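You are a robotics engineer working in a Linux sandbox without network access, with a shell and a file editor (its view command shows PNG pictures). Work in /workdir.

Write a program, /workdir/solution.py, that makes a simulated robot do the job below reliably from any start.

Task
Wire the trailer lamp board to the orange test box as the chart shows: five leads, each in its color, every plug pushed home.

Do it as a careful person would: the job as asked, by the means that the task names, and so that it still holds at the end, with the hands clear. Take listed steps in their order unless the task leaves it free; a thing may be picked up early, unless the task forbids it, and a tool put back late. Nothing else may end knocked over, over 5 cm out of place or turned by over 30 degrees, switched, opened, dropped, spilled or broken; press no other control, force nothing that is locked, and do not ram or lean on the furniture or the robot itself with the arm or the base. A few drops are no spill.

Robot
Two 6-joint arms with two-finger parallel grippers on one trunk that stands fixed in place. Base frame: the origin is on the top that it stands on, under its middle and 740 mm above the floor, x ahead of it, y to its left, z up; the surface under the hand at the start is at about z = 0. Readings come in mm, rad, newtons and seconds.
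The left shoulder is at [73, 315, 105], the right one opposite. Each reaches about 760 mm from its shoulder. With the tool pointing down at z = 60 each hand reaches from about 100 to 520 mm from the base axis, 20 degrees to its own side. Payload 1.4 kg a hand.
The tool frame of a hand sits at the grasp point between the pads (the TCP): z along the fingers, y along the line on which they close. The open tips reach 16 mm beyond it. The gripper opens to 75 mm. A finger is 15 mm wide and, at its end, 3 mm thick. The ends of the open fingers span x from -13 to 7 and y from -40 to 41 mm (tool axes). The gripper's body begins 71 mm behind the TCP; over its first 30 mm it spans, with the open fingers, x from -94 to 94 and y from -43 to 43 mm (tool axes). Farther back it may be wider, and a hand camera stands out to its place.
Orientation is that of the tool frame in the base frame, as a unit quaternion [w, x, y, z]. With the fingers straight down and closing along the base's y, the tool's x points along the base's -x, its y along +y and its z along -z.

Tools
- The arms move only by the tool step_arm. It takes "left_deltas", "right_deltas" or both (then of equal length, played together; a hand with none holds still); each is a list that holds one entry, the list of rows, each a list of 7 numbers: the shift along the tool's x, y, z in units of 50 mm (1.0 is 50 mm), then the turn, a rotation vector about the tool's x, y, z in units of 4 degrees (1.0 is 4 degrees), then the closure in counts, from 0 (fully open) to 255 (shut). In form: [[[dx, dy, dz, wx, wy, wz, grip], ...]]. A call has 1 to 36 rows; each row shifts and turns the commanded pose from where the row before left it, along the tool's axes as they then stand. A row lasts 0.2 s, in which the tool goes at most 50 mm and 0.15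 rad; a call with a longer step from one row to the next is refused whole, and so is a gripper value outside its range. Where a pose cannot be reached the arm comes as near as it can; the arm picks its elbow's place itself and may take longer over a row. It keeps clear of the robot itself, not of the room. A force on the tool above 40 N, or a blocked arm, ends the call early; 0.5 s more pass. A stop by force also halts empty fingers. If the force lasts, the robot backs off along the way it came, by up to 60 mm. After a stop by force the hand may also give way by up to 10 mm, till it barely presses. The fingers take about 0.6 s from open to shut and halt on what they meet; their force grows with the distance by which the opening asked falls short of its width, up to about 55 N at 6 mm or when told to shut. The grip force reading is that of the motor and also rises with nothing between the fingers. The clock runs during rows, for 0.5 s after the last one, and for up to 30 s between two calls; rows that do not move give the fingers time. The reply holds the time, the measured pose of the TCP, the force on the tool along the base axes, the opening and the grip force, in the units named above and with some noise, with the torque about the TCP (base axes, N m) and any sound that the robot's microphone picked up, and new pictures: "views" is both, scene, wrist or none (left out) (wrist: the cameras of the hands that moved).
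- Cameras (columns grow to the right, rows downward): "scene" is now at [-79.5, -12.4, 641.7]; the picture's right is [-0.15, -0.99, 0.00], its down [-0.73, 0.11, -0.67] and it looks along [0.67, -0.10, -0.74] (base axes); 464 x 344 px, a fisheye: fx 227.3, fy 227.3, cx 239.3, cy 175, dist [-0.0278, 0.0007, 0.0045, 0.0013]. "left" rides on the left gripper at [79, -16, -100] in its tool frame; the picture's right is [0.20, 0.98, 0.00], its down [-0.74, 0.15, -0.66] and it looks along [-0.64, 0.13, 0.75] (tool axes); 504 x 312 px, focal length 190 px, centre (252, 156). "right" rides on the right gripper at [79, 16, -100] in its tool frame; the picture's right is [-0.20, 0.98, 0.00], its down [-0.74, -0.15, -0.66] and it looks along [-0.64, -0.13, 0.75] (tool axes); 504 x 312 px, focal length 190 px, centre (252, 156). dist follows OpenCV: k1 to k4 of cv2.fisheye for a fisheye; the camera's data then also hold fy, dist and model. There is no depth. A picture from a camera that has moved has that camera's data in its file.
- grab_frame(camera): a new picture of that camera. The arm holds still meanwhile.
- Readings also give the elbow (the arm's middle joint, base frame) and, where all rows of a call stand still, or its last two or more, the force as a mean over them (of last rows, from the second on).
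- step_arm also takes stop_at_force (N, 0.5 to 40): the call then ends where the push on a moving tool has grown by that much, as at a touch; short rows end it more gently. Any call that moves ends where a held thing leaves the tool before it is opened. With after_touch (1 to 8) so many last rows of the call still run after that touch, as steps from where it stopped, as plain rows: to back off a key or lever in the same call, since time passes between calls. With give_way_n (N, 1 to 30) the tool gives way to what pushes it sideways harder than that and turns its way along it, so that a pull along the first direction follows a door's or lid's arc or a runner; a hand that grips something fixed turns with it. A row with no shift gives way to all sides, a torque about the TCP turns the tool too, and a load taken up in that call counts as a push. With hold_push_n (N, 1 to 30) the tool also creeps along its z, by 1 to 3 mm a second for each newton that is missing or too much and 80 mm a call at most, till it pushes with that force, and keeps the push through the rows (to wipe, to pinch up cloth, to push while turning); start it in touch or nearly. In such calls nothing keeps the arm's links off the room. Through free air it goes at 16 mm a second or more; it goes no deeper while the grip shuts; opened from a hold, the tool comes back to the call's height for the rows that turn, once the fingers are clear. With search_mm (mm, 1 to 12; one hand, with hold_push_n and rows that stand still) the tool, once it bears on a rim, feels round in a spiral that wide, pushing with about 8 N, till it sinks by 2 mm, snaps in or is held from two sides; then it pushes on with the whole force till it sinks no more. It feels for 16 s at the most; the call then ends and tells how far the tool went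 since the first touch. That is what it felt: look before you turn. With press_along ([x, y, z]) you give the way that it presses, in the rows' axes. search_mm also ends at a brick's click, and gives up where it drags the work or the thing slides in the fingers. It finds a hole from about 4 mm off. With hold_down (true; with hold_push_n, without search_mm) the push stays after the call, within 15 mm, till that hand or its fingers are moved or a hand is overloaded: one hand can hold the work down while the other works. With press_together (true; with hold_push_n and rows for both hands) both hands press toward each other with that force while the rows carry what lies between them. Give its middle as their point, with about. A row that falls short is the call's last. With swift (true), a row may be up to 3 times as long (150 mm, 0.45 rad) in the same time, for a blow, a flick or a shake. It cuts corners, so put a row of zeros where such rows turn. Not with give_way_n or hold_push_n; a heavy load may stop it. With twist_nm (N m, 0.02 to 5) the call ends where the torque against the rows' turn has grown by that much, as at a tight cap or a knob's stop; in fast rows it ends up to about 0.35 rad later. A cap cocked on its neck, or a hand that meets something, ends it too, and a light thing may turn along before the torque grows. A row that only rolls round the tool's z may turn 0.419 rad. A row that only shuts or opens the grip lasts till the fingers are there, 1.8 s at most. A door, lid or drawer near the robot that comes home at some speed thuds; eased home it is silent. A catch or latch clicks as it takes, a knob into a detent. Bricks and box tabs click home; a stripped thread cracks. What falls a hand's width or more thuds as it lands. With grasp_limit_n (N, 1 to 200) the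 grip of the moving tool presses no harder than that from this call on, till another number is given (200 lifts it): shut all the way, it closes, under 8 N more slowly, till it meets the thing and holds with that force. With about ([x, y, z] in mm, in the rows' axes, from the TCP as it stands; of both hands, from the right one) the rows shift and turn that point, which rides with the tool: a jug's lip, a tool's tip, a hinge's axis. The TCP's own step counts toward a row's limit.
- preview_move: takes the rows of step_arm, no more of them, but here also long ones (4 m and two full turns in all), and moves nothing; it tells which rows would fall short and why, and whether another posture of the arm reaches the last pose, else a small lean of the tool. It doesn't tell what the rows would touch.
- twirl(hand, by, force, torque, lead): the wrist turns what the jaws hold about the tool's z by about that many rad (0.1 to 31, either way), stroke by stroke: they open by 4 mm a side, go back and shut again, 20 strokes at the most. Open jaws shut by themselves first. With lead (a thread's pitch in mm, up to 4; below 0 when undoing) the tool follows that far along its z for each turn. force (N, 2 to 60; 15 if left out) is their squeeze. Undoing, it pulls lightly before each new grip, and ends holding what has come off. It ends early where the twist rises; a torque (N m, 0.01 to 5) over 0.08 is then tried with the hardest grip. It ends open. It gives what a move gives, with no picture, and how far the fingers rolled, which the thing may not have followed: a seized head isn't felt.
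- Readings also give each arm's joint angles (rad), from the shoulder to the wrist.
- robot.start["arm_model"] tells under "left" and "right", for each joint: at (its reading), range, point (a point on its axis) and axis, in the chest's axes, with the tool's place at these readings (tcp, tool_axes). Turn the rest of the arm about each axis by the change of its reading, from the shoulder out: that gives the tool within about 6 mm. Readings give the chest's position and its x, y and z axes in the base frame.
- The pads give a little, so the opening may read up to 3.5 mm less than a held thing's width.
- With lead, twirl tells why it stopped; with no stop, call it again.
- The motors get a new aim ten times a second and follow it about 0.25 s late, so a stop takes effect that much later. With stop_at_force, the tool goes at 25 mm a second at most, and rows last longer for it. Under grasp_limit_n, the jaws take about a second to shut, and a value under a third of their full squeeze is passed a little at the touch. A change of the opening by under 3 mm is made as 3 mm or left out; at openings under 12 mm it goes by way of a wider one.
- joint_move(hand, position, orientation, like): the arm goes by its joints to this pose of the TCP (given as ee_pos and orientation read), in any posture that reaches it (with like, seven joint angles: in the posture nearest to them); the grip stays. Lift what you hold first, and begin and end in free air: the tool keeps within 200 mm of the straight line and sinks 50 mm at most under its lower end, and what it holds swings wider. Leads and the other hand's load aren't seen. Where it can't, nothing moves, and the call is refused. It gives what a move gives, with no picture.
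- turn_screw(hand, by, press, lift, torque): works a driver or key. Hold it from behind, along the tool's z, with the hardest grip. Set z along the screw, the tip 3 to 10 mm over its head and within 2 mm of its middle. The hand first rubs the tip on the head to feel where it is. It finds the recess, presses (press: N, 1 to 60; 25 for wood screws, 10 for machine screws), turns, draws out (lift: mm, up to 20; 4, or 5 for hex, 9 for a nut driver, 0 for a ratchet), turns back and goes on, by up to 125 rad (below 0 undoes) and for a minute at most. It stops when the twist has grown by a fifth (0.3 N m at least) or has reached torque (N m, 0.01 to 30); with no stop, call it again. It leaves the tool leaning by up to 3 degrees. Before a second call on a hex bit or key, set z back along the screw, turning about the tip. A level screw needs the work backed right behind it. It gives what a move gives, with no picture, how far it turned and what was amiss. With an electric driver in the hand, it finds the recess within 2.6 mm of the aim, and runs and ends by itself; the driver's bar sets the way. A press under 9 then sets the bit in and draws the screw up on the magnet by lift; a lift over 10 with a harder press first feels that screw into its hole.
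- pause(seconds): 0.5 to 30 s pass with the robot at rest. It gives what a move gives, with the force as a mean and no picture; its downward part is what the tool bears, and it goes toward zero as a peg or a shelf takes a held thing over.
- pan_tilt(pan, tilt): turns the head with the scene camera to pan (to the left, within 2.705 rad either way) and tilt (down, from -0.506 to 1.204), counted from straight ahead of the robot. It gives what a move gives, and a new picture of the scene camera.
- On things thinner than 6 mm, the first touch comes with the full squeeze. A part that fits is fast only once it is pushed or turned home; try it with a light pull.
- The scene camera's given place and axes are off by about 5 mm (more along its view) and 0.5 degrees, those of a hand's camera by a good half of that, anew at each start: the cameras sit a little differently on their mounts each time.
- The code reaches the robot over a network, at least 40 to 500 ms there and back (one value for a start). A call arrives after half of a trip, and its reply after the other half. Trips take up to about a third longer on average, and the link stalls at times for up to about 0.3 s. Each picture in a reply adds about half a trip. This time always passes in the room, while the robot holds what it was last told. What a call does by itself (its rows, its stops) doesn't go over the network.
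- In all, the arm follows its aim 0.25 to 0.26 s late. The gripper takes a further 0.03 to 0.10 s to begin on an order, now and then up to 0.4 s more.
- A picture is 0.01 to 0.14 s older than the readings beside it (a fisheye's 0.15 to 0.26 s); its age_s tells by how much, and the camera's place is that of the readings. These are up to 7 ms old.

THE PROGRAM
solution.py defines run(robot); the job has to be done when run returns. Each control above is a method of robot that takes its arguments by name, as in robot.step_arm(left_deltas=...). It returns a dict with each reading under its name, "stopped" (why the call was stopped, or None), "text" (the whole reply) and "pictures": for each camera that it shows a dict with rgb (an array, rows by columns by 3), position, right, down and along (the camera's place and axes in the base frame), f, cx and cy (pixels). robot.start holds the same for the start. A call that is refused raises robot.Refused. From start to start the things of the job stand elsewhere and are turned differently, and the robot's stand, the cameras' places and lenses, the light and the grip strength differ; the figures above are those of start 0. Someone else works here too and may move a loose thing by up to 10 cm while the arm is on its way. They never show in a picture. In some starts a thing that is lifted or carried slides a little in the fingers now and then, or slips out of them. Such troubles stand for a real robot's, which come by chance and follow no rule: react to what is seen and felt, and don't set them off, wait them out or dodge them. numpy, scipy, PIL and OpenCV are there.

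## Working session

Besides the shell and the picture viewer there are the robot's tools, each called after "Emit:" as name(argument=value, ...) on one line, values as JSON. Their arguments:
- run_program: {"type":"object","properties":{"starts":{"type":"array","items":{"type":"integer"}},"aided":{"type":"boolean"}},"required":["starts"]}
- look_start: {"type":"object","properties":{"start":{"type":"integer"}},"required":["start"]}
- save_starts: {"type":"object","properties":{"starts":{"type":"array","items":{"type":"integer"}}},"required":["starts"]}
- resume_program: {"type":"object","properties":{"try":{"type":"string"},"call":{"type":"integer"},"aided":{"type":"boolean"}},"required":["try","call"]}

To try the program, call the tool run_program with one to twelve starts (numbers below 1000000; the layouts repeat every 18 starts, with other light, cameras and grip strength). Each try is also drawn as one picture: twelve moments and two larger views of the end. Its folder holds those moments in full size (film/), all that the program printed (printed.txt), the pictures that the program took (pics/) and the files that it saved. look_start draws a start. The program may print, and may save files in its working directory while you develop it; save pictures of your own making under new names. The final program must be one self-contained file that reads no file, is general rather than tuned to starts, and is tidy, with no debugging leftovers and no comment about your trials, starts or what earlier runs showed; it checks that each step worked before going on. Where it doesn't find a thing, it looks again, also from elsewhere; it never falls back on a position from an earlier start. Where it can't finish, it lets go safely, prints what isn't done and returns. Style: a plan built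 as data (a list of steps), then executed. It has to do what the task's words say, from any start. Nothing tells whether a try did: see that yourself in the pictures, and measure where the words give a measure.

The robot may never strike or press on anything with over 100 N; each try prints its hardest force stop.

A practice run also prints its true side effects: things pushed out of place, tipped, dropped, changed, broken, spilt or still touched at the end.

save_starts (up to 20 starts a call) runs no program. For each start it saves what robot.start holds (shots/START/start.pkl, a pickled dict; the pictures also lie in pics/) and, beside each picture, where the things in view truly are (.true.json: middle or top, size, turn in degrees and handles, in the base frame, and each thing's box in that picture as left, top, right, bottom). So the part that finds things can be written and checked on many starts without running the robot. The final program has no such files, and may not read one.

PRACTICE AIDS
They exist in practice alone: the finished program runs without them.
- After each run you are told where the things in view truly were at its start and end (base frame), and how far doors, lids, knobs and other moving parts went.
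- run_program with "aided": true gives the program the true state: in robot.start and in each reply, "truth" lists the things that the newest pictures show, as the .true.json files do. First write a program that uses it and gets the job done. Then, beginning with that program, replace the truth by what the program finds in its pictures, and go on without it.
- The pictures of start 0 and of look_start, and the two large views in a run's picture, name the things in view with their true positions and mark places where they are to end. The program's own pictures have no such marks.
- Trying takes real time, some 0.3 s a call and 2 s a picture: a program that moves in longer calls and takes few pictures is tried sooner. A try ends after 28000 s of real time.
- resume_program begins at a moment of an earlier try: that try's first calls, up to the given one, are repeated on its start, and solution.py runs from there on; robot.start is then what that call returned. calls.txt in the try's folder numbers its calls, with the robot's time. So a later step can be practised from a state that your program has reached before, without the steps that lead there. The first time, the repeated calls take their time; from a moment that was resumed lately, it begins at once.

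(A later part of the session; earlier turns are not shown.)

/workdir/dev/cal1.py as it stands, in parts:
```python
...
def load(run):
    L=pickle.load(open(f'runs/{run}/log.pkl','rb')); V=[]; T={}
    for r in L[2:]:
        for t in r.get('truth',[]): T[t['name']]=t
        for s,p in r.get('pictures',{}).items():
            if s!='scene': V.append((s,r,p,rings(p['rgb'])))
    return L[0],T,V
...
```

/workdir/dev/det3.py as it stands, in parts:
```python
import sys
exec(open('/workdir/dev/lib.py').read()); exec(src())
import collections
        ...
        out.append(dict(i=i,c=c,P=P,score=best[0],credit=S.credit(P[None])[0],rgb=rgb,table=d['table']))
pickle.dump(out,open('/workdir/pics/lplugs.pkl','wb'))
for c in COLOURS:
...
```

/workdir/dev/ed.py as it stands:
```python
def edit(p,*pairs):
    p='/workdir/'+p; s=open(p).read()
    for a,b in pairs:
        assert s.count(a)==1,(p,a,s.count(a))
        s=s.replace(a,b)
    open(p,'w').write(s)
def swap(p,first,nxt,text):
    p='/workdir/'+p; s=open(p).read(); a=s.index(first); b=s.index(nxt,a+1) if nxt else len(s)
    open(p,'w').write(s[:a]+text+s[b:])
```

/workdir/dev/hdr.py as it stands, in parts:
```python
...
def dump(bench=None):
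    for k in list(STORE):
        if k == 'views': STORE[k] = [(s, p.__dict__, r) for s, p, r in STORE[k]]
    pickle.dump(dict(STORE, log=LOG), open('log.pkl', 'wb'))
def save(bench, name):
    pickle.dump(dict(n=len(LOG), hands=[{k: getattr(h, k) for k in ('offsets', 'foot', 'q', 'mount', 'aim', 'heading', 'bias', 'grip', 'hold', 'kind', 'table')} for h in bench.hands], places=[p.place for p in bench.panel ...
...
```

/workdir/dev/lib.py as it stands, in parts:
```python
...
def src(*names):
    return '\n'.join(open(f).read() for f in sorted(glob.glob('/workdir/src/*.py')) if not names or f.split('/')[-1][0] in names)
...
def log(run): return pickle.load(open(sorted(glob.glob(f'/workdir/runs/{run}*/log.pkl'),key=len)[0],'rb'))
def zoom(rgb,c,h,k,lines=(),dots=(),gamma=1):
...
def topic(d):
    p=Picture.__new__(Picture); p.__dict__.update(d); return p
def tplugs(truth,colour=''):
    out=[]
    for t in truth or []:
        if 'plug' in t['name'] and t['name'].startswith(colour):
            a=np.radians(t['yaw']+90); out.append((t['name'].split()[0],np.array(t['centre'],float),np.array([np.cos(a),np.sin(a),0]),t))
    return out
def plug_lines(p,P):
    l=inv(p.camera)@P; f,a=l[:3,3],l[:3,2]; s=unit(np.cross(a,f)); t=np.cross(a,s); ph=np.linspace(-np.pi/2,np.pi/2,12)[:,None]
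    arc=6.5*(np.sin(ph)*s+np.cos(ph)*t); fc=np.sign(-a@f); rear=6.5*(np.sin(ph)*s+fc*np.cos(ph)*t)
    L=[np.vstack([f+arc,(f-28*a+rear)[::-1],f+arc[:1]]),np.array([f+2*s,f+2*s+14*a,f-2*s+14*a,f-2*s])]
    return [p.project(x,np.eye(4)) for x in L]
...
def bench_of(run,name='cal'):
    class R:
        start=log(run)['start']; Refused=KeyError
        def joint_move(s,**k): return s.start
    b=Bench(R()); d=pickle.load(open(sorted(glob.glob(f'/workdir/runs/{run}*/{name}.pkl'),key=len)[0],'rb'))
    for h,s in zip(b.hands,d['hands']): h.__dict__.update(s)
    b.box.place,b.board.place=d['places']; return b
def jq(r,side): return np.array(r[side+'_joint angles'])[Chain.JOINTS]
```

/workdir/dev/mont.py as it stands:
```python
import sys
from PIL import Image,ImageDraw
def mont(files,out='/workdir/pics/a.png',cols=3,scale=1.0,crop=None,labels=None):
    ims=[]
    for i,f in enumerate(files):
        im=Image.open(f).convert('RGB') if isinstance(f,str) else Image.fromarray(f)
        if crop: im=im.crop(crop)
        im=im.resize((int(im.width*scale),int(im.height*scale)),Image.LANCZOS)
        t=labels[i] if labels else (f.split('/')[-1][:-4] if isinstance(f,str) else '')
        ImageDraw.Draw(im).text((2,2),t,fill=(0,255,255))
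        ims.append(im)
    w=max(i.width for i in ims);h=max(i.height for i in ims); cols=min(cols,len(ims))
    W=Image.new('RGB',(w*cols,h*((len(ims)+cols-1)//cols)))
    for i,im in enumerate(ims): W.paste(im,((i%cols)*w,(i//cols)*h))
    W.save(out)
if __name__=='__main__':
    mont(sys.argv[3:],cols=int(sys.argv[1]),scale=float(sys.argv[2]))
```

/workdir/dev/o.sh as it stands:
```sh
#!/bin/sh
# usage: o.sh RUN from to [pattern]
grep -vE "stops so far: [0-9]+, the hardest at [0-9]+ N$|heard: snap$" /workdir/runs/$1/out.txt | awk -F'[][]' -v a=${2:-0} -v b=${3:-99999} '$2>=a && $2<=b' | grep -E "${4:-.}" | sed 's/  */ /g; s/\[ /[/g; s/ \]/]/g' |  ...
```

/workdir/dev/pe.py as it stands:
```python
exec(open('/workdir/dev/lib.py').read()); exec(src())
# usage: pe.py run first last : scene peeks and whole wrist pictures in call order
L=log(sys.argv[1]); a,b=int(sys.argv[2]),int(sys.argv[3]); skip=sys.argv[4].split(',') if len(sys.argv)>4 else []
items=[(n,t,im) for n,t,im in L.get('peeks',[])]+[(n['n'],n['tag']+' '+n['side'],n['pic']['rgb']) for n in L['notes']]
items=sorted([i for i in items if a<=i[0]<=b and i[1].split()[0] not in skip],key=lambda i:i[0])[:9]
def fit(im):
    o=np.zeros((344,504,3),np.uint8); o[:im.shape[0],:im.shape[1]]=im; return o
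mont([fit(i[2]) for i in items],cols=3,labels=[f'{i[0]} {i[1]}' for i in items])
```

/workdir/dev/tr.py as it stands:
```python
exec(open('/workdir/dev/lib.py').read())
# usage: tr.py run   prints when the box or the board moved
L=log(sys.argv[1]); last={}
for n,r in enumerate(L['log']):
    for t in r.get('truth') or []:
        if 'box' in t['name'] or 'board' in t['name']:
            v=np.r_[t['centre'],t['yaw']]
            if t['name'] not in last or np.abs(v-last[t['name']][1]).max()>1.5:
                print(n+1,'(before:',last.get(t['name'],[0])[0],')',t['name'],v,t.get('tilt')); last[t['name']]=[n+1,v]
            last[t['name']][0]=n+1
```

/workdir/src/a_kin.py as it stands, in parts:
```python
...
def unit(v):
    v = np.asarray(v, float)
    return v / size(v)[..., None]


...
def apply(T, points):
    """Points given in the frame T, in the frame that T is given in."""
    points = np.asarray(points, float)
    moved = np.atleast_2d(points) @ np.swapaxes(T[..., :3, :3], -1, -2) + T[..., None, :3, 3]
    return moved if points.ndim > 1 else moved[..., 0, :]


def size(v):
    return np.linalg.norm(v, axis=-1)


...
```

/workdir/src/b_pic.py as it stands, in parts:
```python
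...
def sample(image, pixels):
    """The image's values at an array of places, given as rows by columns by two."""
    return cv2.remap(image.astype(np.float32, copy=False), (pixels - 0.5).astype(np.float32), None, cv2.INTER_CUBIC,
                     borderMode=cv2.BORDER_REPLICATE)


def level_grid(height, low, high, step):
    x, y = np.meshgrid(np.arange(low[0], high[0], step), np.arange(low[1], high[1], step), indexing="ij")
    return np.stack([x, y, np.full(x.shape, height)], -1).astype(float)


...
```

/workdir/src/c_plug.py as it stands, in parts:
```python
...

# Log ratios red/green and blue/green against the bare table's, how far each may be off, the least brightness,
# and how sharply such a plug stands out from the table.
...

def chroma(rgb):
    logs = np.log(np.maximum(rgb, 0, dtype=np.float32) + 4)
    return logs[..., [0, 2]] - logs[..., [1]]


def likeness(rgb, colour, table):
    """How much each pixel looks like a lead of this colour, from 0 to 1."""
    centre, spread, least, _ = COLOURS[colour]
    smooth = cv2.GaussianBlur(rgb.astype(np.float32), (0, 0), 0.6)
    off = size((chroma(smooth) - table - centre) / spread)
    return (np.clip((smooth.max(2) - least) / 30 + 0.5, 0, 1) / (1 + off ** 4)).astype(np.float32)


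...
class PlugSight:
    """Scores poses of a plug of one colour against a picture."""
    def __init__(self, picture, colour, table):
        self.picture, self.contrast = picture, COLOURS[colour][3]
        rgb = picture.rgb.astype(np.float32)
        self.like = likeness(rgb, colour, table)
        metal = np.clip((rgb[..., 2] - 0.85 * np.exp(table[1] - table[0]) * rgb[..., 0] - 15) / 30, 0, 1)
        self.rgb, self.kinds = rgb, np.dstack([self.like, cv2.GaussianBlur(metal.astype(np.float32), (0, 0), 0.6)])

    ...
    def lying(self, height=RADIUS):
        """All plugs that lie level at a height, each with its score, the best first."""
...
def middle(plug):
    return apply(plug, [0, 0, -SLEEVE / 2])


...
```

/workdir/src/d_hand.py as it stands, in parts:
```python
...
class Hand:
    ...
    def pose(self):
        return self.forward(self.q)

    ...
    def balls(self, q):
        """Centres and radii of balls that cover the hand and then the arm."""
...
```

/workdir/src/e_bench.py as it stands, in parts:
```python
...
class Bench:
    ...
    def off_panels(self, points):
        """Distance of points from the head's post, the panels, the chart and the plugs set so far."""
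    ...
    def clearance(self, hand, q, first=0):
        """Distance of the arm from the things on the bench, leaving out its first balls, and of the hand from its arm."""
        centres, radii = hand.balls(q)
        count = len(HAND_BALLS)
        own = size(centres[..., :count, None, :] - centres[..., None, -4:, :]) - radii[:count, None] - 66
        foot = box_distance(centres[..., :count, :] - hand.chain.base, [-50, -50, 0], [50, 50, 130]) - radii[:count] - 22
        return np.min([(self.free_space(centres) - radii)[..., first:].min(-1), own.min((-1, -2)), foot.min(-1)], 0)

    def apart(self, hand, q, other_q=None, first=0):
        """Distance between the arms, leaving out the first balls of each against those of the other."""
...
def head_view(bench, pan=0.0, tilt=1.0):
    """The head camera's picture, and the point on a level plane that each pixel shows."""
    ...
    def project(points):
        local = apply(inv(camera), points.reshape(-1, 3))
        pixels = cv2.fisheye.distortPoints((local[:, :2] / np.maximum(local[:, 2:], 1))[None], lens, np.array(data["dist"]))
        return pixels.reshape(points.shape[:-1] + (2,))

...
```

View /workdir/pics/a.png

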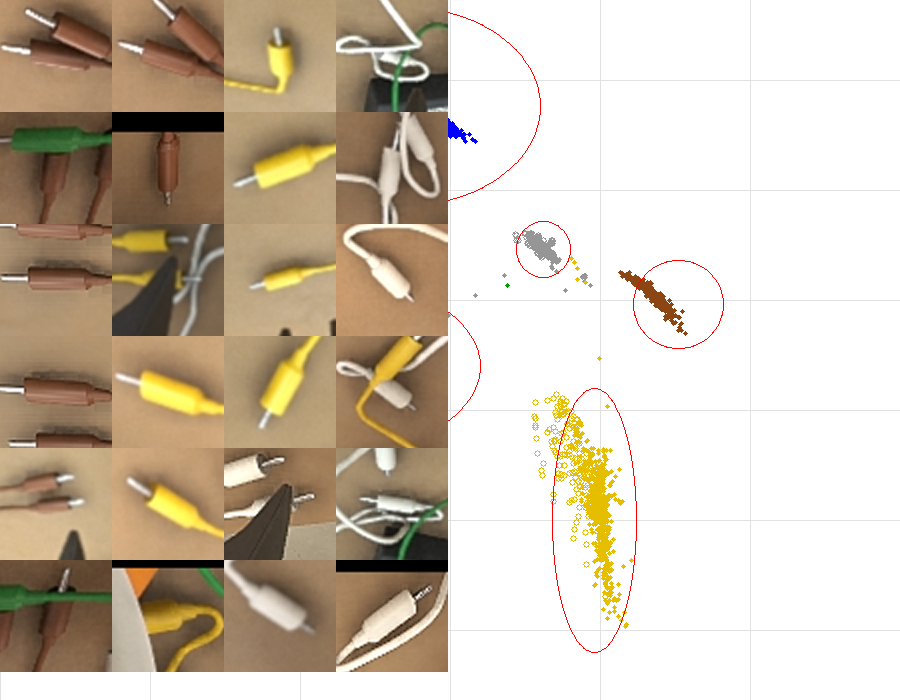

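```bash
cd /workdir && cp -r src old/src_026 && python - <<'E'
exec(open('/workdir/dev/lib.py').read()); exec(src())
out=pickle.load(open('/workdir/pics/lplugs.pkl','rb'))
for c in COLOURS:
    v=np.vstack([chroma(x['rgb'])-x['table'] for x in out if x['c']==c and x['score']>.45]); m=v.mean(0); u=np.linalg.svd(v-m,full_matrices=False)[2]
    t=(v-m)@u.T; print(c,m+np.percentile(t[:,0],3)*u[0],m+np.percentile(t[:,0],97)*u[0],np.percentile(t[:,1],[2,98]))
exec(open('/workdir/dev/ed.py').read())
swap('src/c_plug.py','# Log ratios','def chroma','''# Log ratios red/green and blue/green against the bare table's, from the full colour to that with gloss or glare on it;
# how far each ratio may be off, the least brightness, and how sharply such a plug stands out from the table.
COLOURS = {
    "white": ((-0.18, 0.22), (-0.23, 0.27), (0.085, 0.12), 110, 1.8),
    "brown": ((0.30, -0.12), (0.15, 0.09), (0.10, 0.12), 45, 0.85),
    "yellow": ((0.02, -1.40), (-0.12, -0.62), (0.14, 0.24), 70, 1.4),
    "green": ((-1.05, -0.40), (-0.70, -0.20), (0.38, 0.32), 35, 1.15),
    "blue": ((-0.75, 0.98), (-0.55, 0.78), (0.36, 0.36), 45, 1.3),
}


''')
edit('src/c_plug.py',('''    centre, spread, least, _ = COLOURS[colour]
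''','''    full, pale, spread, least, _ = COLOURS[colour]
'''),('''    off = size((chroma(smooth) - table - centre) / spread)
''','''    off, span = (chroma(smooth) - table - full) / spread, np.subtract(pale, full) / spread
    off = size(off - np.clip(off @ span / (span @ span), 0, 1)[..., None] * span)
'''),('COLOURS[colour][3]','COLOURS[colour][-1]'))
E
python dev/det3.py
```

```text
white [-0.16  0.19] [-0.22  0.28] [-0.03  0.03]
brown [ 0.25 -0.07] [0.11 0.11] [-0.02  0.02]
yellow [ 0.06 -1.32] [-0.09 -0.51] [-0.1   0.07]
green [-1.04 -0.37] [-0.74 -0.15] [-0.02  0.04]
blue [-0.65  0.89] [-0.47  0.76] [-0.03  0.03]
white 140 score [0.61 0.68 0.82] product [0.42 0.55 0.64 0.71 0.78]
brown 80 score [0.75 0.85 1.04] product [0.55 0.6  0.69 0.72 0.82]
yellow 120 score [0.61 0.69 0.83] product [0.34 0.44 0.54 0.6  0.69]
green 80 score [0.72 0.75 0.84] product [0.62 0.66 0.68 0.71 0.75]
blue 89 score [0.7  0.74 0.81] product [0.58 0.65 0.71 0.73 0.77]
```

```bash
cd /workdir && cat > dev/det5.py <<'E'
import sys
exec(open('/workdir/dev/lib.py').read()); exec(src())
data=pickle.load(open('/workdir/pics/looks.pkl','rb')); ims=[];lab=[];good=0; B={}
for d in data[::2]:
    p=topic(d['pic'])
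    if d['s'] not in B: B[d['s']]=bench_of(f"026_start{d['s']}")
    b=B[d['s']]; hand=b.hands[d['side']=='right']
    for c in COLOURS:
        for sc,P in PlugSight(p,c,d['table']).lying():
            if not(b.off_panels(middle(P))>3 and size(middle(P)-hand.chain.base)<640): continue
            m=[size((ctr-apply(P,[0,0,-12]))[:2]) for _,ctr,way,t in tplugs(d['truth'],c) if abs(way@P[:3,2])>.9]
            if m and min(m)<12: good+=1; continue
            ims.append(zoom(p.rgb,p.project(apply(P,[0,0,-8])),36,2,plug_lines(p,P))); lab.append(f"{c[:2]} {sc:.2f} {d['s']}:{d['n']}")
print(good,len(ims)); mont(ims[:50],cols=10,labels=lab[:50])
E
(time python dev/det5.py) 2>&1 | head -3 &
cat > dev/tab.py <<'E'
import sys
exec(open('/workdir/dev/lib.py').read()); exec(src())
from PIL import Image
ims=[]
for run in [f'024_start{i}' for i in range(6)]+[f'026_start{i}' for i in range(6,18)]:
    L=log(run); data=next(r for r in L['log'] if r['call']=='grab_frame')['pictures']['scene']
    pickle.dump(data,open(f'/workdir/pics/head{run.split("start")[1]}.pkl','wb')); ims.append(cv2.resize(data['rgb'],None,fx=.6,fy=.6,interpolation=cv2.INTER_AREA))
Image.fromarray(np.vstack([np.hstack(ims[i:i+6]) for i in (0,6,12)])).save('/workdir/pics/b.png')
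E
python dev/tab.py; wait
```

```text
332 45

real	3m6.348s
```

View /workdir/pics/a.png

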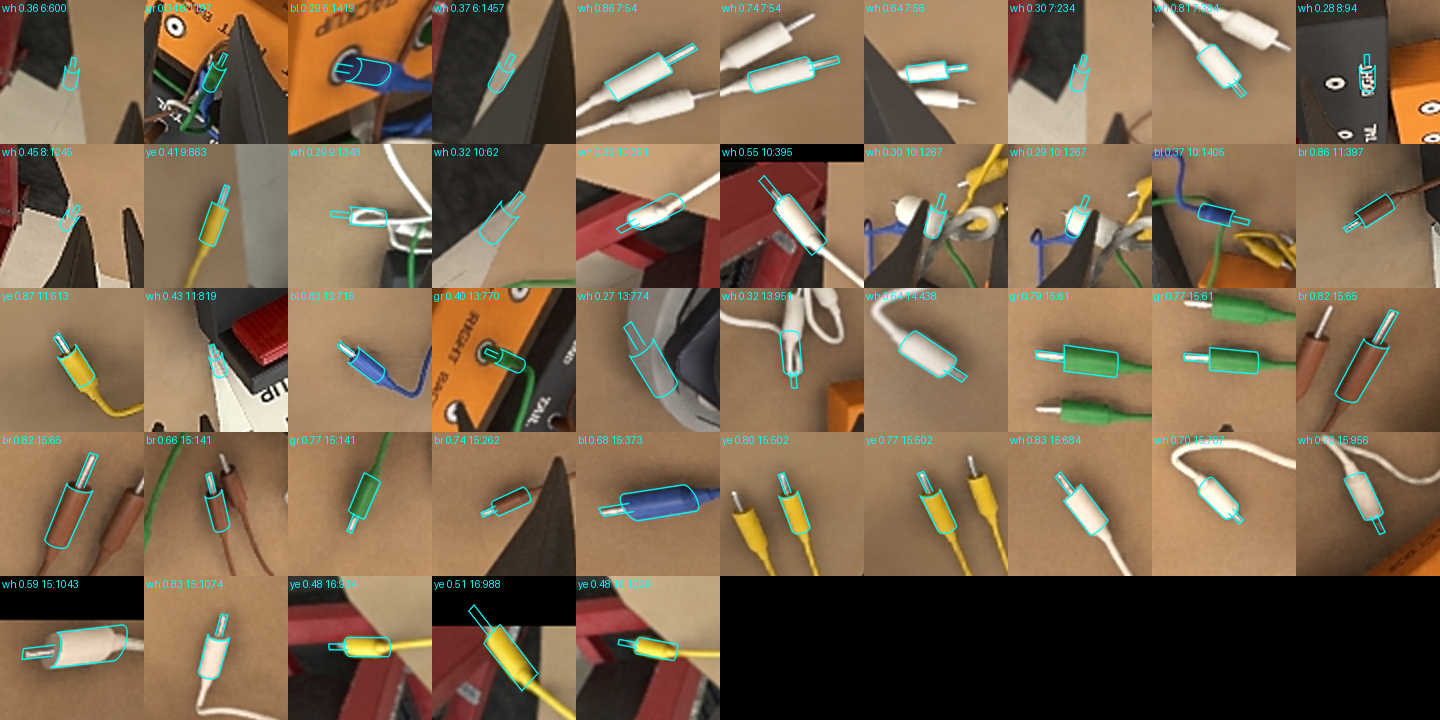

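View /workdir/pics/b.png

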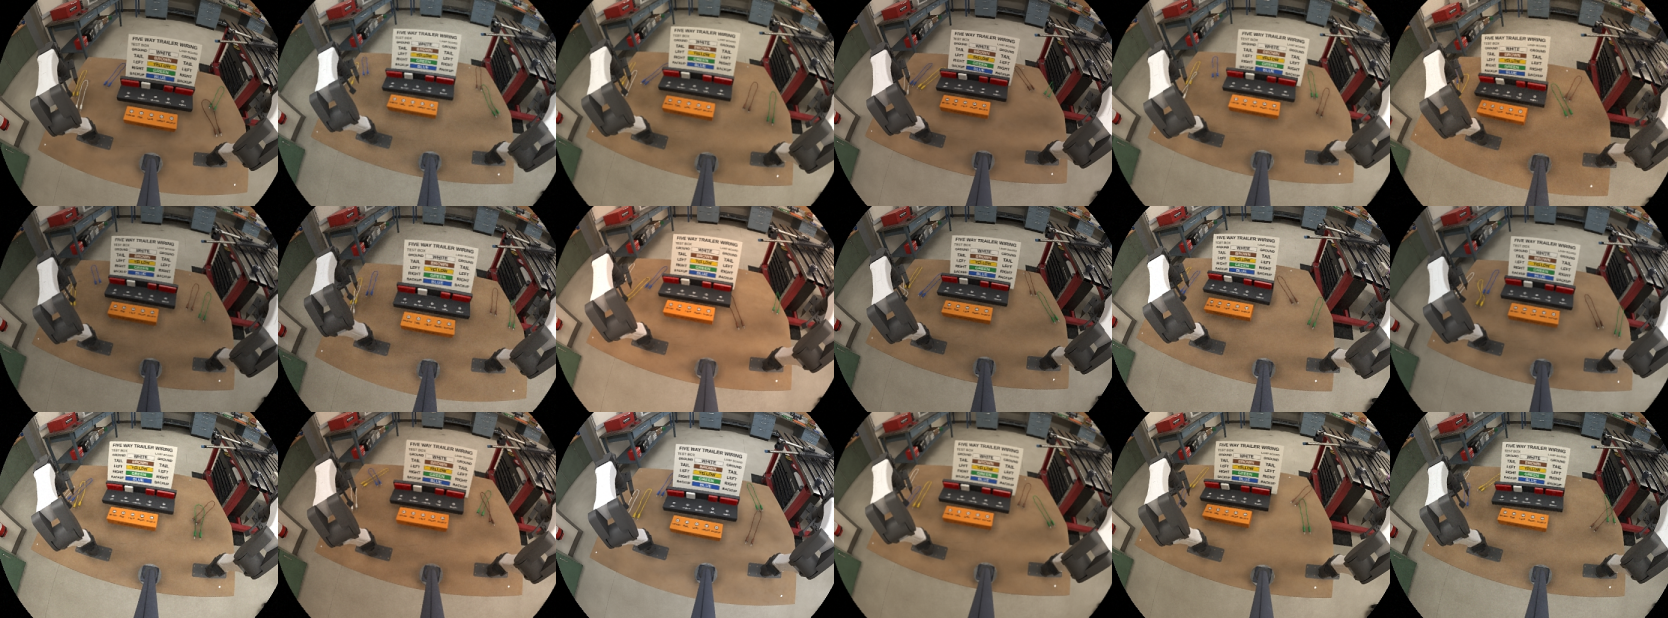

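```bash
cd /workdir && cat > dev/tab2.py <<'E'
import sys
exec(open('/workdir/dev/lib.py').read()); exec(src())
from PIL import Image
from scipy.spatial import ConvexHull
ims=[]
for i in range(18):
    data=pickle.load(open(f'/workdir/pics/head{i}.pkl','rb'))
    class R:
        def pan_tilt(s,**k): pass
        def pause(s,**k): pass
        def grab_frame(s,**k): return dict(pictures=dict(scene=data))
    class B: robot=R()
    rgb,project=head_view(B())
    grid=level_grid(0,(-150,-900),(800,1100),5)
    colours=chroma(cv2.GaussianBlur(sample(rgb,project(grid)),(0,0),1))
    own=np.median(colours[size(grid-[60,0,0])<90],0)
    like=cv2.morphologyEx((size(colours-own)<0.11).astype(np.uint8),cv2.MORPH_OPEN,np.ones((5,5)))
    n,labels,stats,_=cv2.connectedComponentsWithStats(like)
    pts=grid[labels==1+stats[1:,4].argmax()][:,:2]
    lo,hi=pts.min(0),pts.max(0); print(i,own,lo,hi)
    im=np.clip(sample(rgb,project(grid)),0,255).astype(np.uint8).copy(); im[labels==1+stats[1:,4].argmax()]//=2
    ims.append(im[::-1,::-1])
Image.fromarray(np.vstack([np.hstack(ims[i:i+3]) for i in range(0,18,3)])).save('/workdir/pics/b.png')
E
python dev/tab2.py
```

```text
0 [ 0.22 -0.28] [-125. -565.] [675. 635.]
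1 [ 0.19 -0.25] [ -65. -465.] [745. 740.]
2 [ 0.23 -0.3 ] [ -75. -480.] [755. 765.]
3 [ 0.24 -0.28] [ -65. -445.] [730. 750.]
4 [ 0.23 -0.29] [ -65. -515.] [760. 705.]
5 [ 0.27 -0.33] [-125. -360.] [675. 850.]
6 [ 0.21 -0.27] [ -75. -455.] [725. 740.]
7 [ 0.22 -0.27] [-125. -570.] [685. 650.]
8 [ 0.3  -0.33] [ -70. -465.] [740. 755.]
9 [ 0.22 -0.27] [ -70. -455.] [735. 750.]
10 [ 0.22 -0.28] [ -70. -370.] [745. 850.]
11 [ 0.21 -0.26] [ -70. -520.] [725. 680.]
12 [ 0.2  -0.26] [ -75. -455.] [730. 750.]
13 [ 0.27 -0.31] [ -70. -535.] [755. 695.]
14 [ 0.19 -0.23] [-115. -500.] [685. 695.]
15 [ 0.24 -0.3 ] [ -65. -470.] [750. 740.]
16 [ 0.23 -0.31] [ -75. -365.] [730. 855.]
17 [ 0.2  -0.27] [ -75. -460.] [730. 740.]
```

View /workdir/pics/b.png

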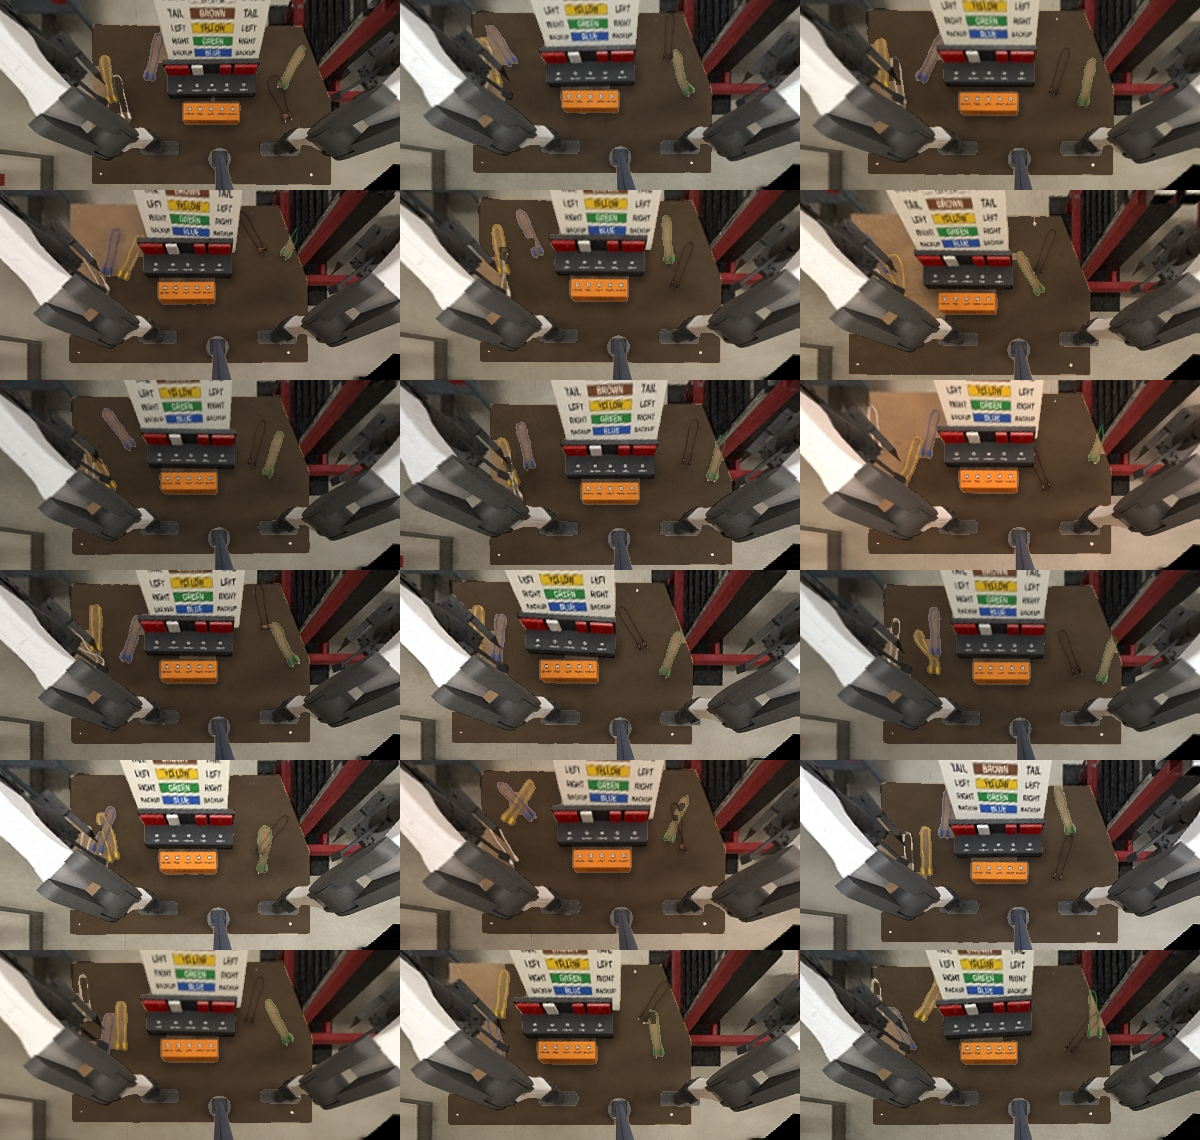

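```bash
cd /workdir && python - <<'E'
exec(open('/workdir/dev/lib.py').read()); exec(src())
from PIL import Image
ims=[]
for i in (7,16):
    d=pickle.load(open(f'/workdir/pics/head{i}.pkl','rb')); print(d['position'])
    ims.append(cv2.resize(d['rgb'][:260,280:],None,fx=4,fy=4,interpolation=cv2.INTER_CUBIC))
Image.fromarray(np.hstack(ims)).save('/workdir/pics/b.png')
E
grep -h "stopped in row" runs/026_start*/out.txt | grep TROUBLE | cut -c1-250; grep -l "stopped in row" runs/026_start*/printed.txt
```

```text
[-89.8  14.3 628.9]
[-89.9  14.4 628.8]
[1238] TROUBLE the left arm was stopped: stopped in row 21 (left hand): the force on the tool passed its limit at 172 N (the readings are from after the stop); the commanded pose is now the measured one 
[939] TROUBLE the right arm was stopped: stopped in row 8 (right hand): the held thing left the tool; the commanded pose is now the measured one 
[82] TROUBLE the right arm was stopped: stopped in row 14 (right hand): the held thing left the tool; the commanded pose is now the measured one 
runs/026_start10/printed.txt
runs/026_start13/printed.txt
runs/026_start8/printed.txt
```

View /workdir/pics/b.png

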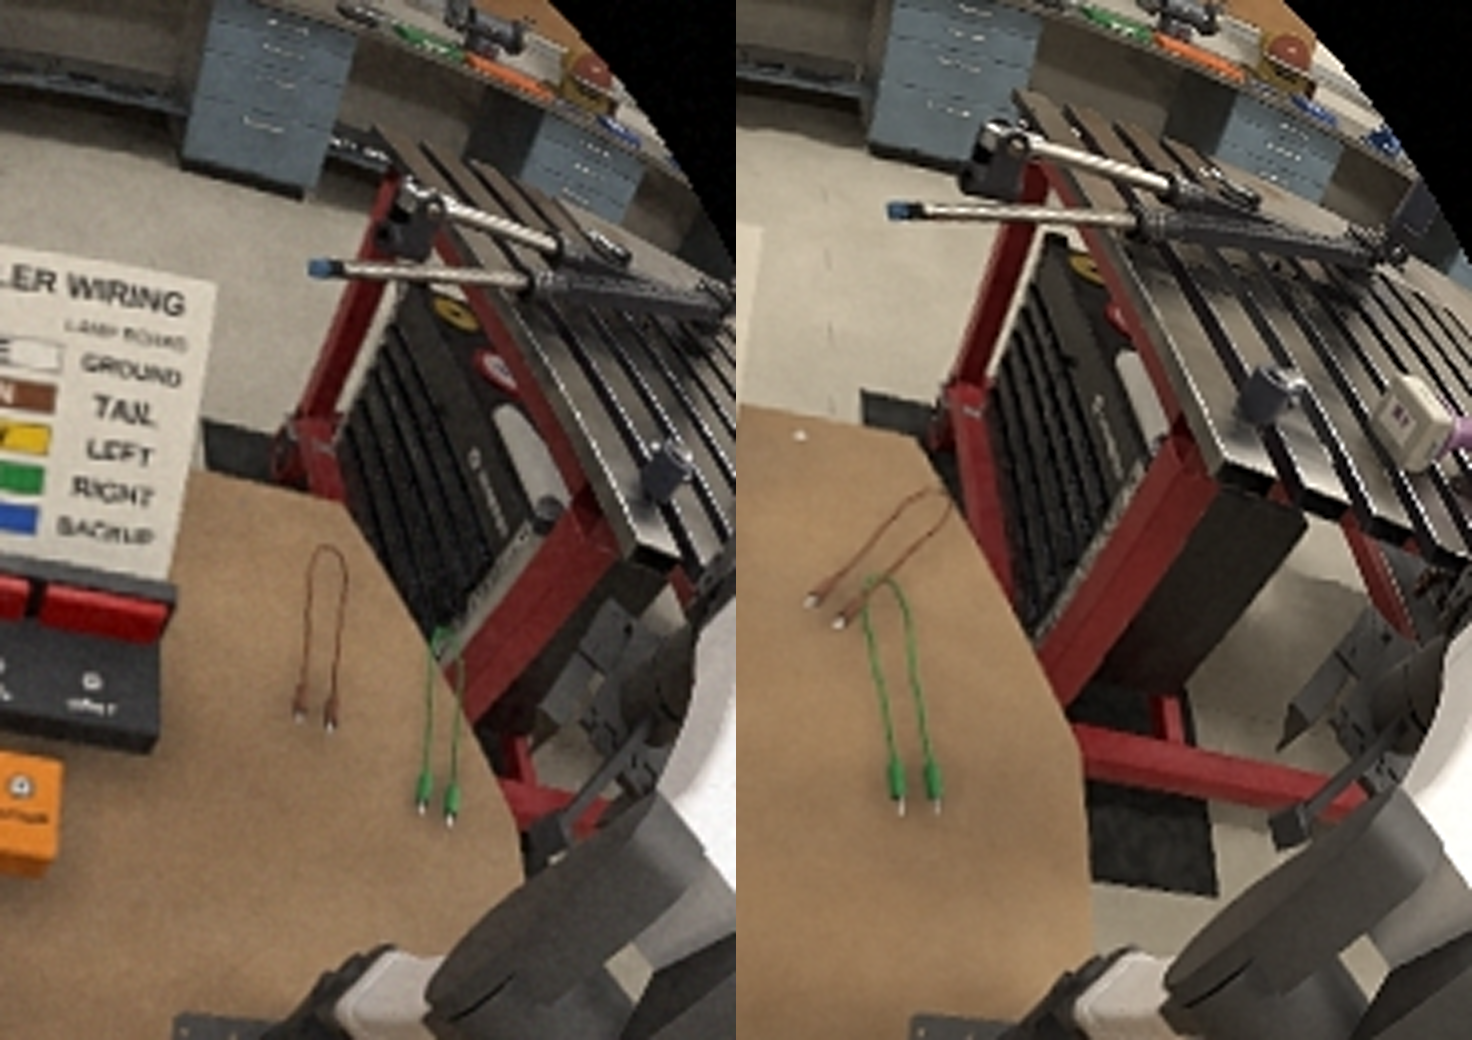

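```bash
cd /workdir && python - <<'E'
exec(open('/workdir/dev/lib.py').read()); exec(src())
def ray(i,px,shift):
    d=pickle.load(open(f'/workdir/pics/head{i}.pkl','rb')); K=np.array([[d["f"], 0, d["cx"]], [0, d.get("fy", d["f"]), d["cy"]], [0, 0, 1]])
    u=cv2.fisheye.undistortPoints(np.array([[px]],float),K,np.array(d['dist']))[0,0]
    return np.array(d['position'])+shift, unit(u[0]*np.array(d['right'])+u[1]*np.array(d['down'])+np.array(d['along']))
for a,b in (((632,552),(1222,470)),((312,268),(890,211)),((372,128),(1012,92))):
    o1,r1=ray(7,(280+a[0]/4,a[1]/4),[50,200,0]); o2,r2=ray(16,(280+(b[0]-736)/4,b[1]/4),[0,0,0])
    t=np.linalg.lstsq(np.c_[r1,-r2],o2-o1,rcond=None)[0]; print(o1+t[0]*r1,o2+t[1]*r2)
E
W=220 sh dev/o.sh 026_start10 1231 1240 | head; sed -n '1230,1242p' runs/026_start10/calls.txt | cut -c1-150
```

```text
[ 610.6  -508.42  151.88] [ 610.37 -508.37  151.48]
[ 975.11 -161.9   162.11] [ 974.96 -161.86  161.75]
[1778.02 -488.48  160.47] [1777.64 -488.4   158.84]
[1231] TROUBLE the right arm was stopped: out of reach 
[1233] STEP white ('back', 'pin', 0) drop_left 2777
[1237] robot: step_arm stopped in row 21 (left hand): the force on the tool passed its limit at 172 N (the readings are from after the stop); the commanded pose is now the measured one
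[1238] TROUBLE the left arm was stopped: stopped in row 21 (left hand): the force on the tool passed its limit at 172 N (the readings are from after the stop); the commanded pose is now the measured one 
1230 2775.0 s step_arm
1231 2775.8 s joint_move
1232 2776.6 s step_arm
1233 2777.3 s step_arm
1234 2781.6 s step_arm
1235 2783.8 s step_arm
1236 2785.2 s step_arm
1237 2792.3 s step_arm
1238 2793.0 s joint_move
1239 2793.8 s step_arm
1240 2794.6 s step_arm
1241 2795.6 s step_arm
1242 2797.2 s step_arm
```

```bash
cd /workdir && grep -h "out of reach" runs/026_start*/out.txt | grep robot | sed 's/^\[[0-9]*\] *//; s/[0-9]\+/N/g' | sort | uniq -c | cut -c1-260; python - <<'E'
exec(open('/workdir/dev/lib.py').read()); exec(src())
L=log('026_start10')['log']; b=bench_of('026_start10','s1233')
for n in range(1229,1239):
    r=L[n]
    for h in b.hands: h.q=jq(r,h.side)
    c,rr=b.left.balls(b.left.q)
    print(n+1,r['call'],r.get('side'),'L',b.left.pose[:3,3].round(),np.degrees(b.left.q).round(),'R',b.right.pose[:3,3].round(),'apart',b.apart(b.left,b.left.q).round(),'clear',b.clearance(b.left,b.left.q).round(),r['left_ft_force'],r['left_opening'],r['right_opening'])
print(np.degrees(L[1236].get('goal',0)))
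print(b.right.balls(b.right.q)[0].round()[[0,7,10,13,14,15,19,23]]); print(c.round()[[0,7,10,13,14,15,19,23]])
E
```

```text
      1 robot: step_arm left hand out of reach, approached as far as the arm can: row N (row N: the arm can't take that pose from this posture; short by N.N mm and N.N rad)
     12 robot: step_arm left hand out of reach, approached as far as the arm can: row N (row N: the arm would meet the other arm; short by N.N mm and N.N rad)
      1 robot: step_arm right hand out of reach, approached as far as the arm can: row N (row N: the arm can't take that pose from this posture; short by N.N mm and N.N rad)
      8 robot: step_arm right hand out of reach, approached as far as the arm can: row N (row N: the arm would meet the other arm; short by N.N mm and N.N rad)
      1 robot: step_arm right hand out of reach, approached as far as the arm can: row N (row N: the arm would meet the robot's body; short by N.N mm and N.N rad)
1230 step_arm None L [284. -28. 102.] [50. 30. 72. 76. 91. 63.] R [175.  84. 183.] apart 8.0 clear 64.0 [-0.7, 1.0, -0.5] 11.6 2.0
1231 joint_move None L [284. -27. 102.] [50. 30. 72. 76. 91. 63.] R [177.  83. 183.] apart 8.0 clear 64.0 [-0.7, 0.7, 1.1] 11.6 2.0
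1232 step_arm None L [284. -27. 102.] [50. 30. 72. 76. 91. 63.] R [177.  83. 183.] apart 8.0 clear 64.0 [-0.9, 0.4, 0.5] 11.6 2.0
1233 step_arm None L [284. -27. 102.] [50. 30. 72. 76. 91. 63.] R [177.  83. 183.] apart 8.0 clear 64.0 [-1.7, 0.8, 0.0] 11.6 2.0
1234 step_arm None L [283. -27. 100.] [50. 30. 72. 76. 91. 63.] R [177.  83. 183.] apart 7.0 clear 64.0 [0.2, 0.5, 0.4] 25.7 2.0
1235 step_arm left L [280. -22. 146.] [50. 31. 60. 88. 91. 63.] R [179.  82. 183.] apart -24.0 clear 64.0 [-4.7, 5.7, -4.5] 25.7 2.0
1236 step_arm left L [301. -13.  97.] [47. 38. 60. 87. 92. 62.] R [177.  83. 183.] apart 11.0 clear 64.0 [-1.5, -0.1, 1.1] 25.7 2.0
1237 step_arm None L [309. 181. 217.] [  3.  -8. 100.  70.  53.   9.] R [180. 111. 208.] apart 102.0 clear 58.0 [-0.1, -2.3, -3.0] 25.7 2.0
1238 joint_move None L [311. 181. 217.] [  3.  -8. 100.  69.  53.   9.] R [180. 111. 208.] apart 102.0 clear 59.0 [-0.3, -1.8, 0.0] 25.7 2.0
1239 step_arm None L [311. 181. 217.] [  3.  -8. 100.  69.  53.   9.] R [179. 111. 208.] apart 102.0 clear 59.0 [0.5, -2.9, -0.8] 25.7 2.0
0.0
[[ 182.  116.  203.]
 [ 123.   78.  259.]
 [ 102.   13.  326.]
 [ 240.    7.  283.]
 [ 105.   40.  354.]
 [  93.  -39.  378.]
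 [  56. -288.  370.]
 [  61. -281.  106.]]
[[312. 176. 211.]
 [337. 229. 279.]
 [314. 291. 349.]
 [197. 243. 276.]
 [351. 290. 363.]
 [288. 292. 419.]
 [ 41. 302. 368.]
 [ 78. 301. 106.]]
```

View /workdir/runs/026_start10/film/09_2874s.png

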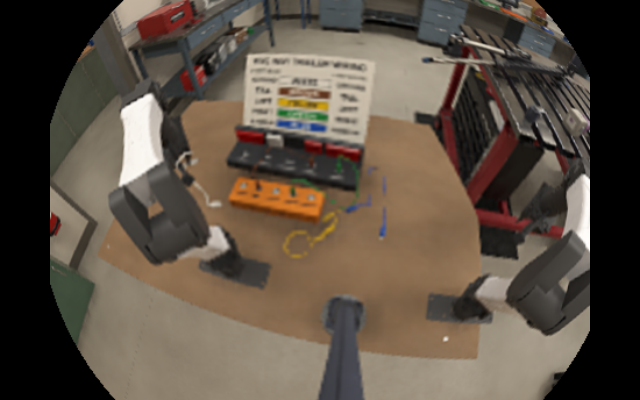

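```bash
cd /workdir && cat > dev/lay2.py <<'E'
import re,sys,glob,ast
import numpy as np
np.set_printoptions(precision=2,suppress=True,linewidth=200)
R={}
for d in sorted(glob.glob(f'/workdir/runs/{sys.argv[1]}_start*')):
    txt=open(d+'/out.txt').read()
    for p in re.split(r'\n(?=\[\d+\] STEP)',txt)[1:]:
        m=re.match(r'\[(\d+)\] STEP (\w+) \((.*?)\) (\w+)',p)
        if m[4]!='take_other_end': continue
        lay=re.search(r'laying (\S+) \[(.*?)\] (\S+) \[(.*?)\]',p); P={}
        for tag in ('high','low'):
            low=re.search(r'peek '+tag+r' \[(.*?)\] lean (\S+) (.*)',p)
            if not low: continue
            hand=np.array(low[1].split(),float); pl=[x for x in ast.literal_eval(low[3]) if np.linalg.norm(np.array(x[0])-hand)>40]
            if pl: P[tag]=hand,np.array(pl[0][0],float),pl[0][1]
        if len(P)<2: continue
        spot=np.array(lay[2].split(),float); a=np.radians(float(lay[3])); way=np.array([np.cos(a),np.sin(a)]); W=np.array([way,[-way[1],way[0]]])
        h,c,t=P['high']; out=(h[:2]-[60,300]); out/=np.linalg.norm(out); O=np.array([out,[-out[1],out[0]]])
        R.setdefault(m[3][1:5],[]).append([h[2]-c[2],*(O@(c-h)[:2]),t,*(W@(c-h)[:2]),*(W@(P['low'][1][:2]-spot)),P['low'][2]])
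for k,v in R.items():
    v=np.array(v); print(k,len(v),'hang, out, left, tilt, off along, side, land along, side, tilt'); print(np.percentile(v,[5,25,50,75,95],axis=0).round())
    A=np.c_[np.ones(len(v)),v[:,0]-380,v[:,4:6]]; c=np.linalg.lstsq(A,v[:,6:8],rcond=None)[0]; print(c.T,'res',(v[:,6:8]-A@c).std(0))
E
python dev/lay2.py 026; ls -l --time-style=full-iso runs/026_start17/{cal.pkl,log.pkl,solution.py} runs/026_start9/log.pkl | cut -c24-
```

```text
back 118 hang, out, left, tilt, off along, side, land along, side, tilt
[[267. -49. -38.   2. -49. -76. -57. -94.  65.]
 [317.  -4. -11.   8. -37. -48.  11. -53.  90.]
 [338.  21.  17.  50. -15. -21.  51. -20.  90.]
 [356.  39.  43.  64.   8.   9.  95.   5.  90.]
 [372.  49.  93.  81.  79.  37. 156.  45.  90.]]
[[ 8.89 -1.26  0.75  0.63]
 [-4.07  0.01 -0.12  0.92]] res [30.76 24.35]
slee 50 hang, out, left, tilt, off along, side, land along, side, tilt
[[ 363.   -5.  -62.    1.  -72.  -56. -144. -127.   26.]
 [ 368.   27.  -17.    3.  -46.  -37. -100.  -55.   90.]
 [ 372.   39.    2.    6.  -30.  -18.  -71.  -28.   90.]
 [ 375.   52.   16.    8.  -19.   -4.  -38.   -5.   90.]
 [ 386.   80.   40.   17.    6.   40.   18.   46.   90.]]
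[[-58.07   1.43   0.18  -0.27]
 [-50.14  -0.29  -0.45  -0.37]] res [41.79 56.97]
t     91557 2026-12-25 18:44:32.623529752 +0000 runs/026_start17/cal.pkl
t 111714711 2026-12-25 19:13:34.467879884 +0000 runs/026_start17/log.pkl
t     82989 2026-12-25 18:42:35.139329588 +0000 runs/026_start17/solution.py
t 167974237 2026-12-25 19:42:09.655511199 +0000 runs/026_start9/log.pkl
```

```bash
cd /workdir && for s in 6 7 8 9 10 11 12 13 14 15 16 17; do echo "== $s"; python dev/tr.py 026_start$s 2>&1 | cut -c1-170 | head -6; done; grep -h CHANGES runs/026_start*/out.txt | cut -c1-200
```

```text
== 6
1 (before: 0 ) trailer lamp board [415. 131.  46. -91.] 0
1 (before: 0 ) five way test box [270. 140.  24. -90.] 0
== 7
1 (before: 0 ) trailer lamp board [360.  40.  46. -90.] 0
1 (before: 0 ) five way test box [220.  40.  24. -90.] 0
== 8
1 (before: 0 ) trailer lamp board [410. 140.  46. -90.] 0
4 (before: 0 ) five way test box [270. 140.  24. -90.] 0
81 (before: 80 ) trailer lamp board [385. 146.  46. -97.] 0
105 (before: 104 ) five way test box [ 251.  143.   24. -100.] 0
105 (before: 104 ) trailer lamp board [ 362.  149.   46. -103.] 0
== 9
1 (before: 0 ) trailer lamp board [419. 141.  46. -91.] 0
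4 (before: 0 ) five way test box [270. 140.  24. -90.] 0
== 10
1 (before: 0 ) five way test box [270. 240.  24. -90.] 0
4 (before: 0 ) trailer lamp board [418. 236.  46. -93.] 0
== 11
1 (before: 0 ) trailer lamp board [413.  98.  46. -90.] 0
1 (before: 0 ) five way test box [270.  90.  24. -90.] 0
== 12
1 (before: 0 ) trailer lamp board [409. 138.  46. -90.] 0
4 (before: 0 ) five way test box [270. 140.  24. -90.] 0
== 13
1 (before: 0 ) trailer lamp board [410.  90.  46. -90.] 0
1 (before: 0 ) five way test box [270.  90.  24. -90.] 0
== 14
1 (before: 0 ) trailer lamp board [364.  97.  46. -89.] 0
1 (before: 0 ) five way test box [220.  90.  24. -90.] 0
== 15
1 (before: 0 ) five way test box [270. 140.  24. -90.] 0
11 (before: 0 ) trailer lamp board [412. 137.  46. -91.] 0
== 16
1 (before: 0 ) trailer lamp board [410. 240.  46. -90.] 0
1 (before: 0 ) five way test box [270. 240.  24. -90.] 0
== 17
4 (before: 0 ) five way test box [270. 140.  24. -90.] 0
4 (before: 0 ) trailer lamp board [418. 149.  46. -87.] 0
[966] CHANGES ['yellow'] [array([286. , 238.2,  -0.4]), array([403.5, 234.7,  -3.3])]
[193] CHANGES ['test box', 'lamp board'] [array([259. , 143.5, -10.6]), array([339.8, 157.5, -13.6])]
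```

```bash
cd /workdir && W=200 sh dev/o.sh 026_start8 62 125 | grep -v settle | head -60; python dev/pe.py 026_start8 66 112
```

```text
[65] survey {'white': (0.77, [436.0, 684.0]), 'yellow': (0.59, [297.0, 587.0]), 'blue': (0.87, [413.0, 442.0]), 'brown': (0.83, [262.0, -149.0]), 'green': (0.83, [401.0, -352.0])}
[65] STEP brown (None, None, 0) take_lead 138
[67] found brown views 1 costs [6.2 9.4 11.1 11.3]
[67] pick brown right pin [238.2 -122.7 6.5] [-0.9 -0.4] angle 115.0 tilt 0.0
[70] seen 0.97 [0. 1.2 0.4]
[72] seen 0.78 [0. -0.8 0.1]
[73] crowd [0.9 0.8 0.8 0.8] [0. -0. 0.]
[78] down rise 0.9 miss [1.2 2.3 1.1]
[79] closed 2.0
[81] robot: step_arm heard: thud | stopped in row 14 (right hand): the held thing left the tool; the commanded pose is now the measured one
[82] TROUBLE the right arm was stopped: stopped in row 14 (right hand): the held thing left the tool; the commanded pose is now the measured one 
[92] STEP brown (None, None, 0) take_lead 191
[94] found brown views 1 costs [2.2 6.2 11.8]
[94] pick brown right pin [197.2 -4.1 6.5] [-0.9 0.4] angle -90.0 tilt 0.0
[97] seen 0.76 [0. -0.6 0.7]
[99] seen 0.62 [0. -0.2 -0.6]
[100] crowd [1.1 1.6 1.2 1.8] [-0. -0. 0.]
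[102] down rise 1.7 miss [1.3 1.1 1.1]
[103] closed 2.0
[106] peek hoisted [190. -2. 518.] lean 79.0 [([196, 12, 492], 155)]
[106] STEP brown (None, 'pin', 0) hand_over 191
[106] meet -90 cost [11. 11.3 11.2 11.6] [229. -23. 179.] roll 110.0 pin [0.7 -0.2 -0.7] giver [-0.3 0.8 -0.6] taker [0.4 -0.3 -0.9]
[112] seen 0.93 [11.5 -5.7 4.] [22.1 -16.4 -0.]
[112] TROUBLE the brown plug has turned in the right hand 
[118] STEP brown (None, 'pin', 0) hand_over 269
[118] meet -107 cost [10.5 10.5 10.5 10.8] [221. -19. 179.] roll 108.0 pin [0.7 -0.4 -0.6] giver [-0.4 0.8 -0.5] taker [0.4 -0.5 -0.8]
[123] seen 0.89 [-4.1 -2.4 -1.] [6.4 -15.6 -0.]
[123] TROUBLE the brown plug has turned in the right hand 
```

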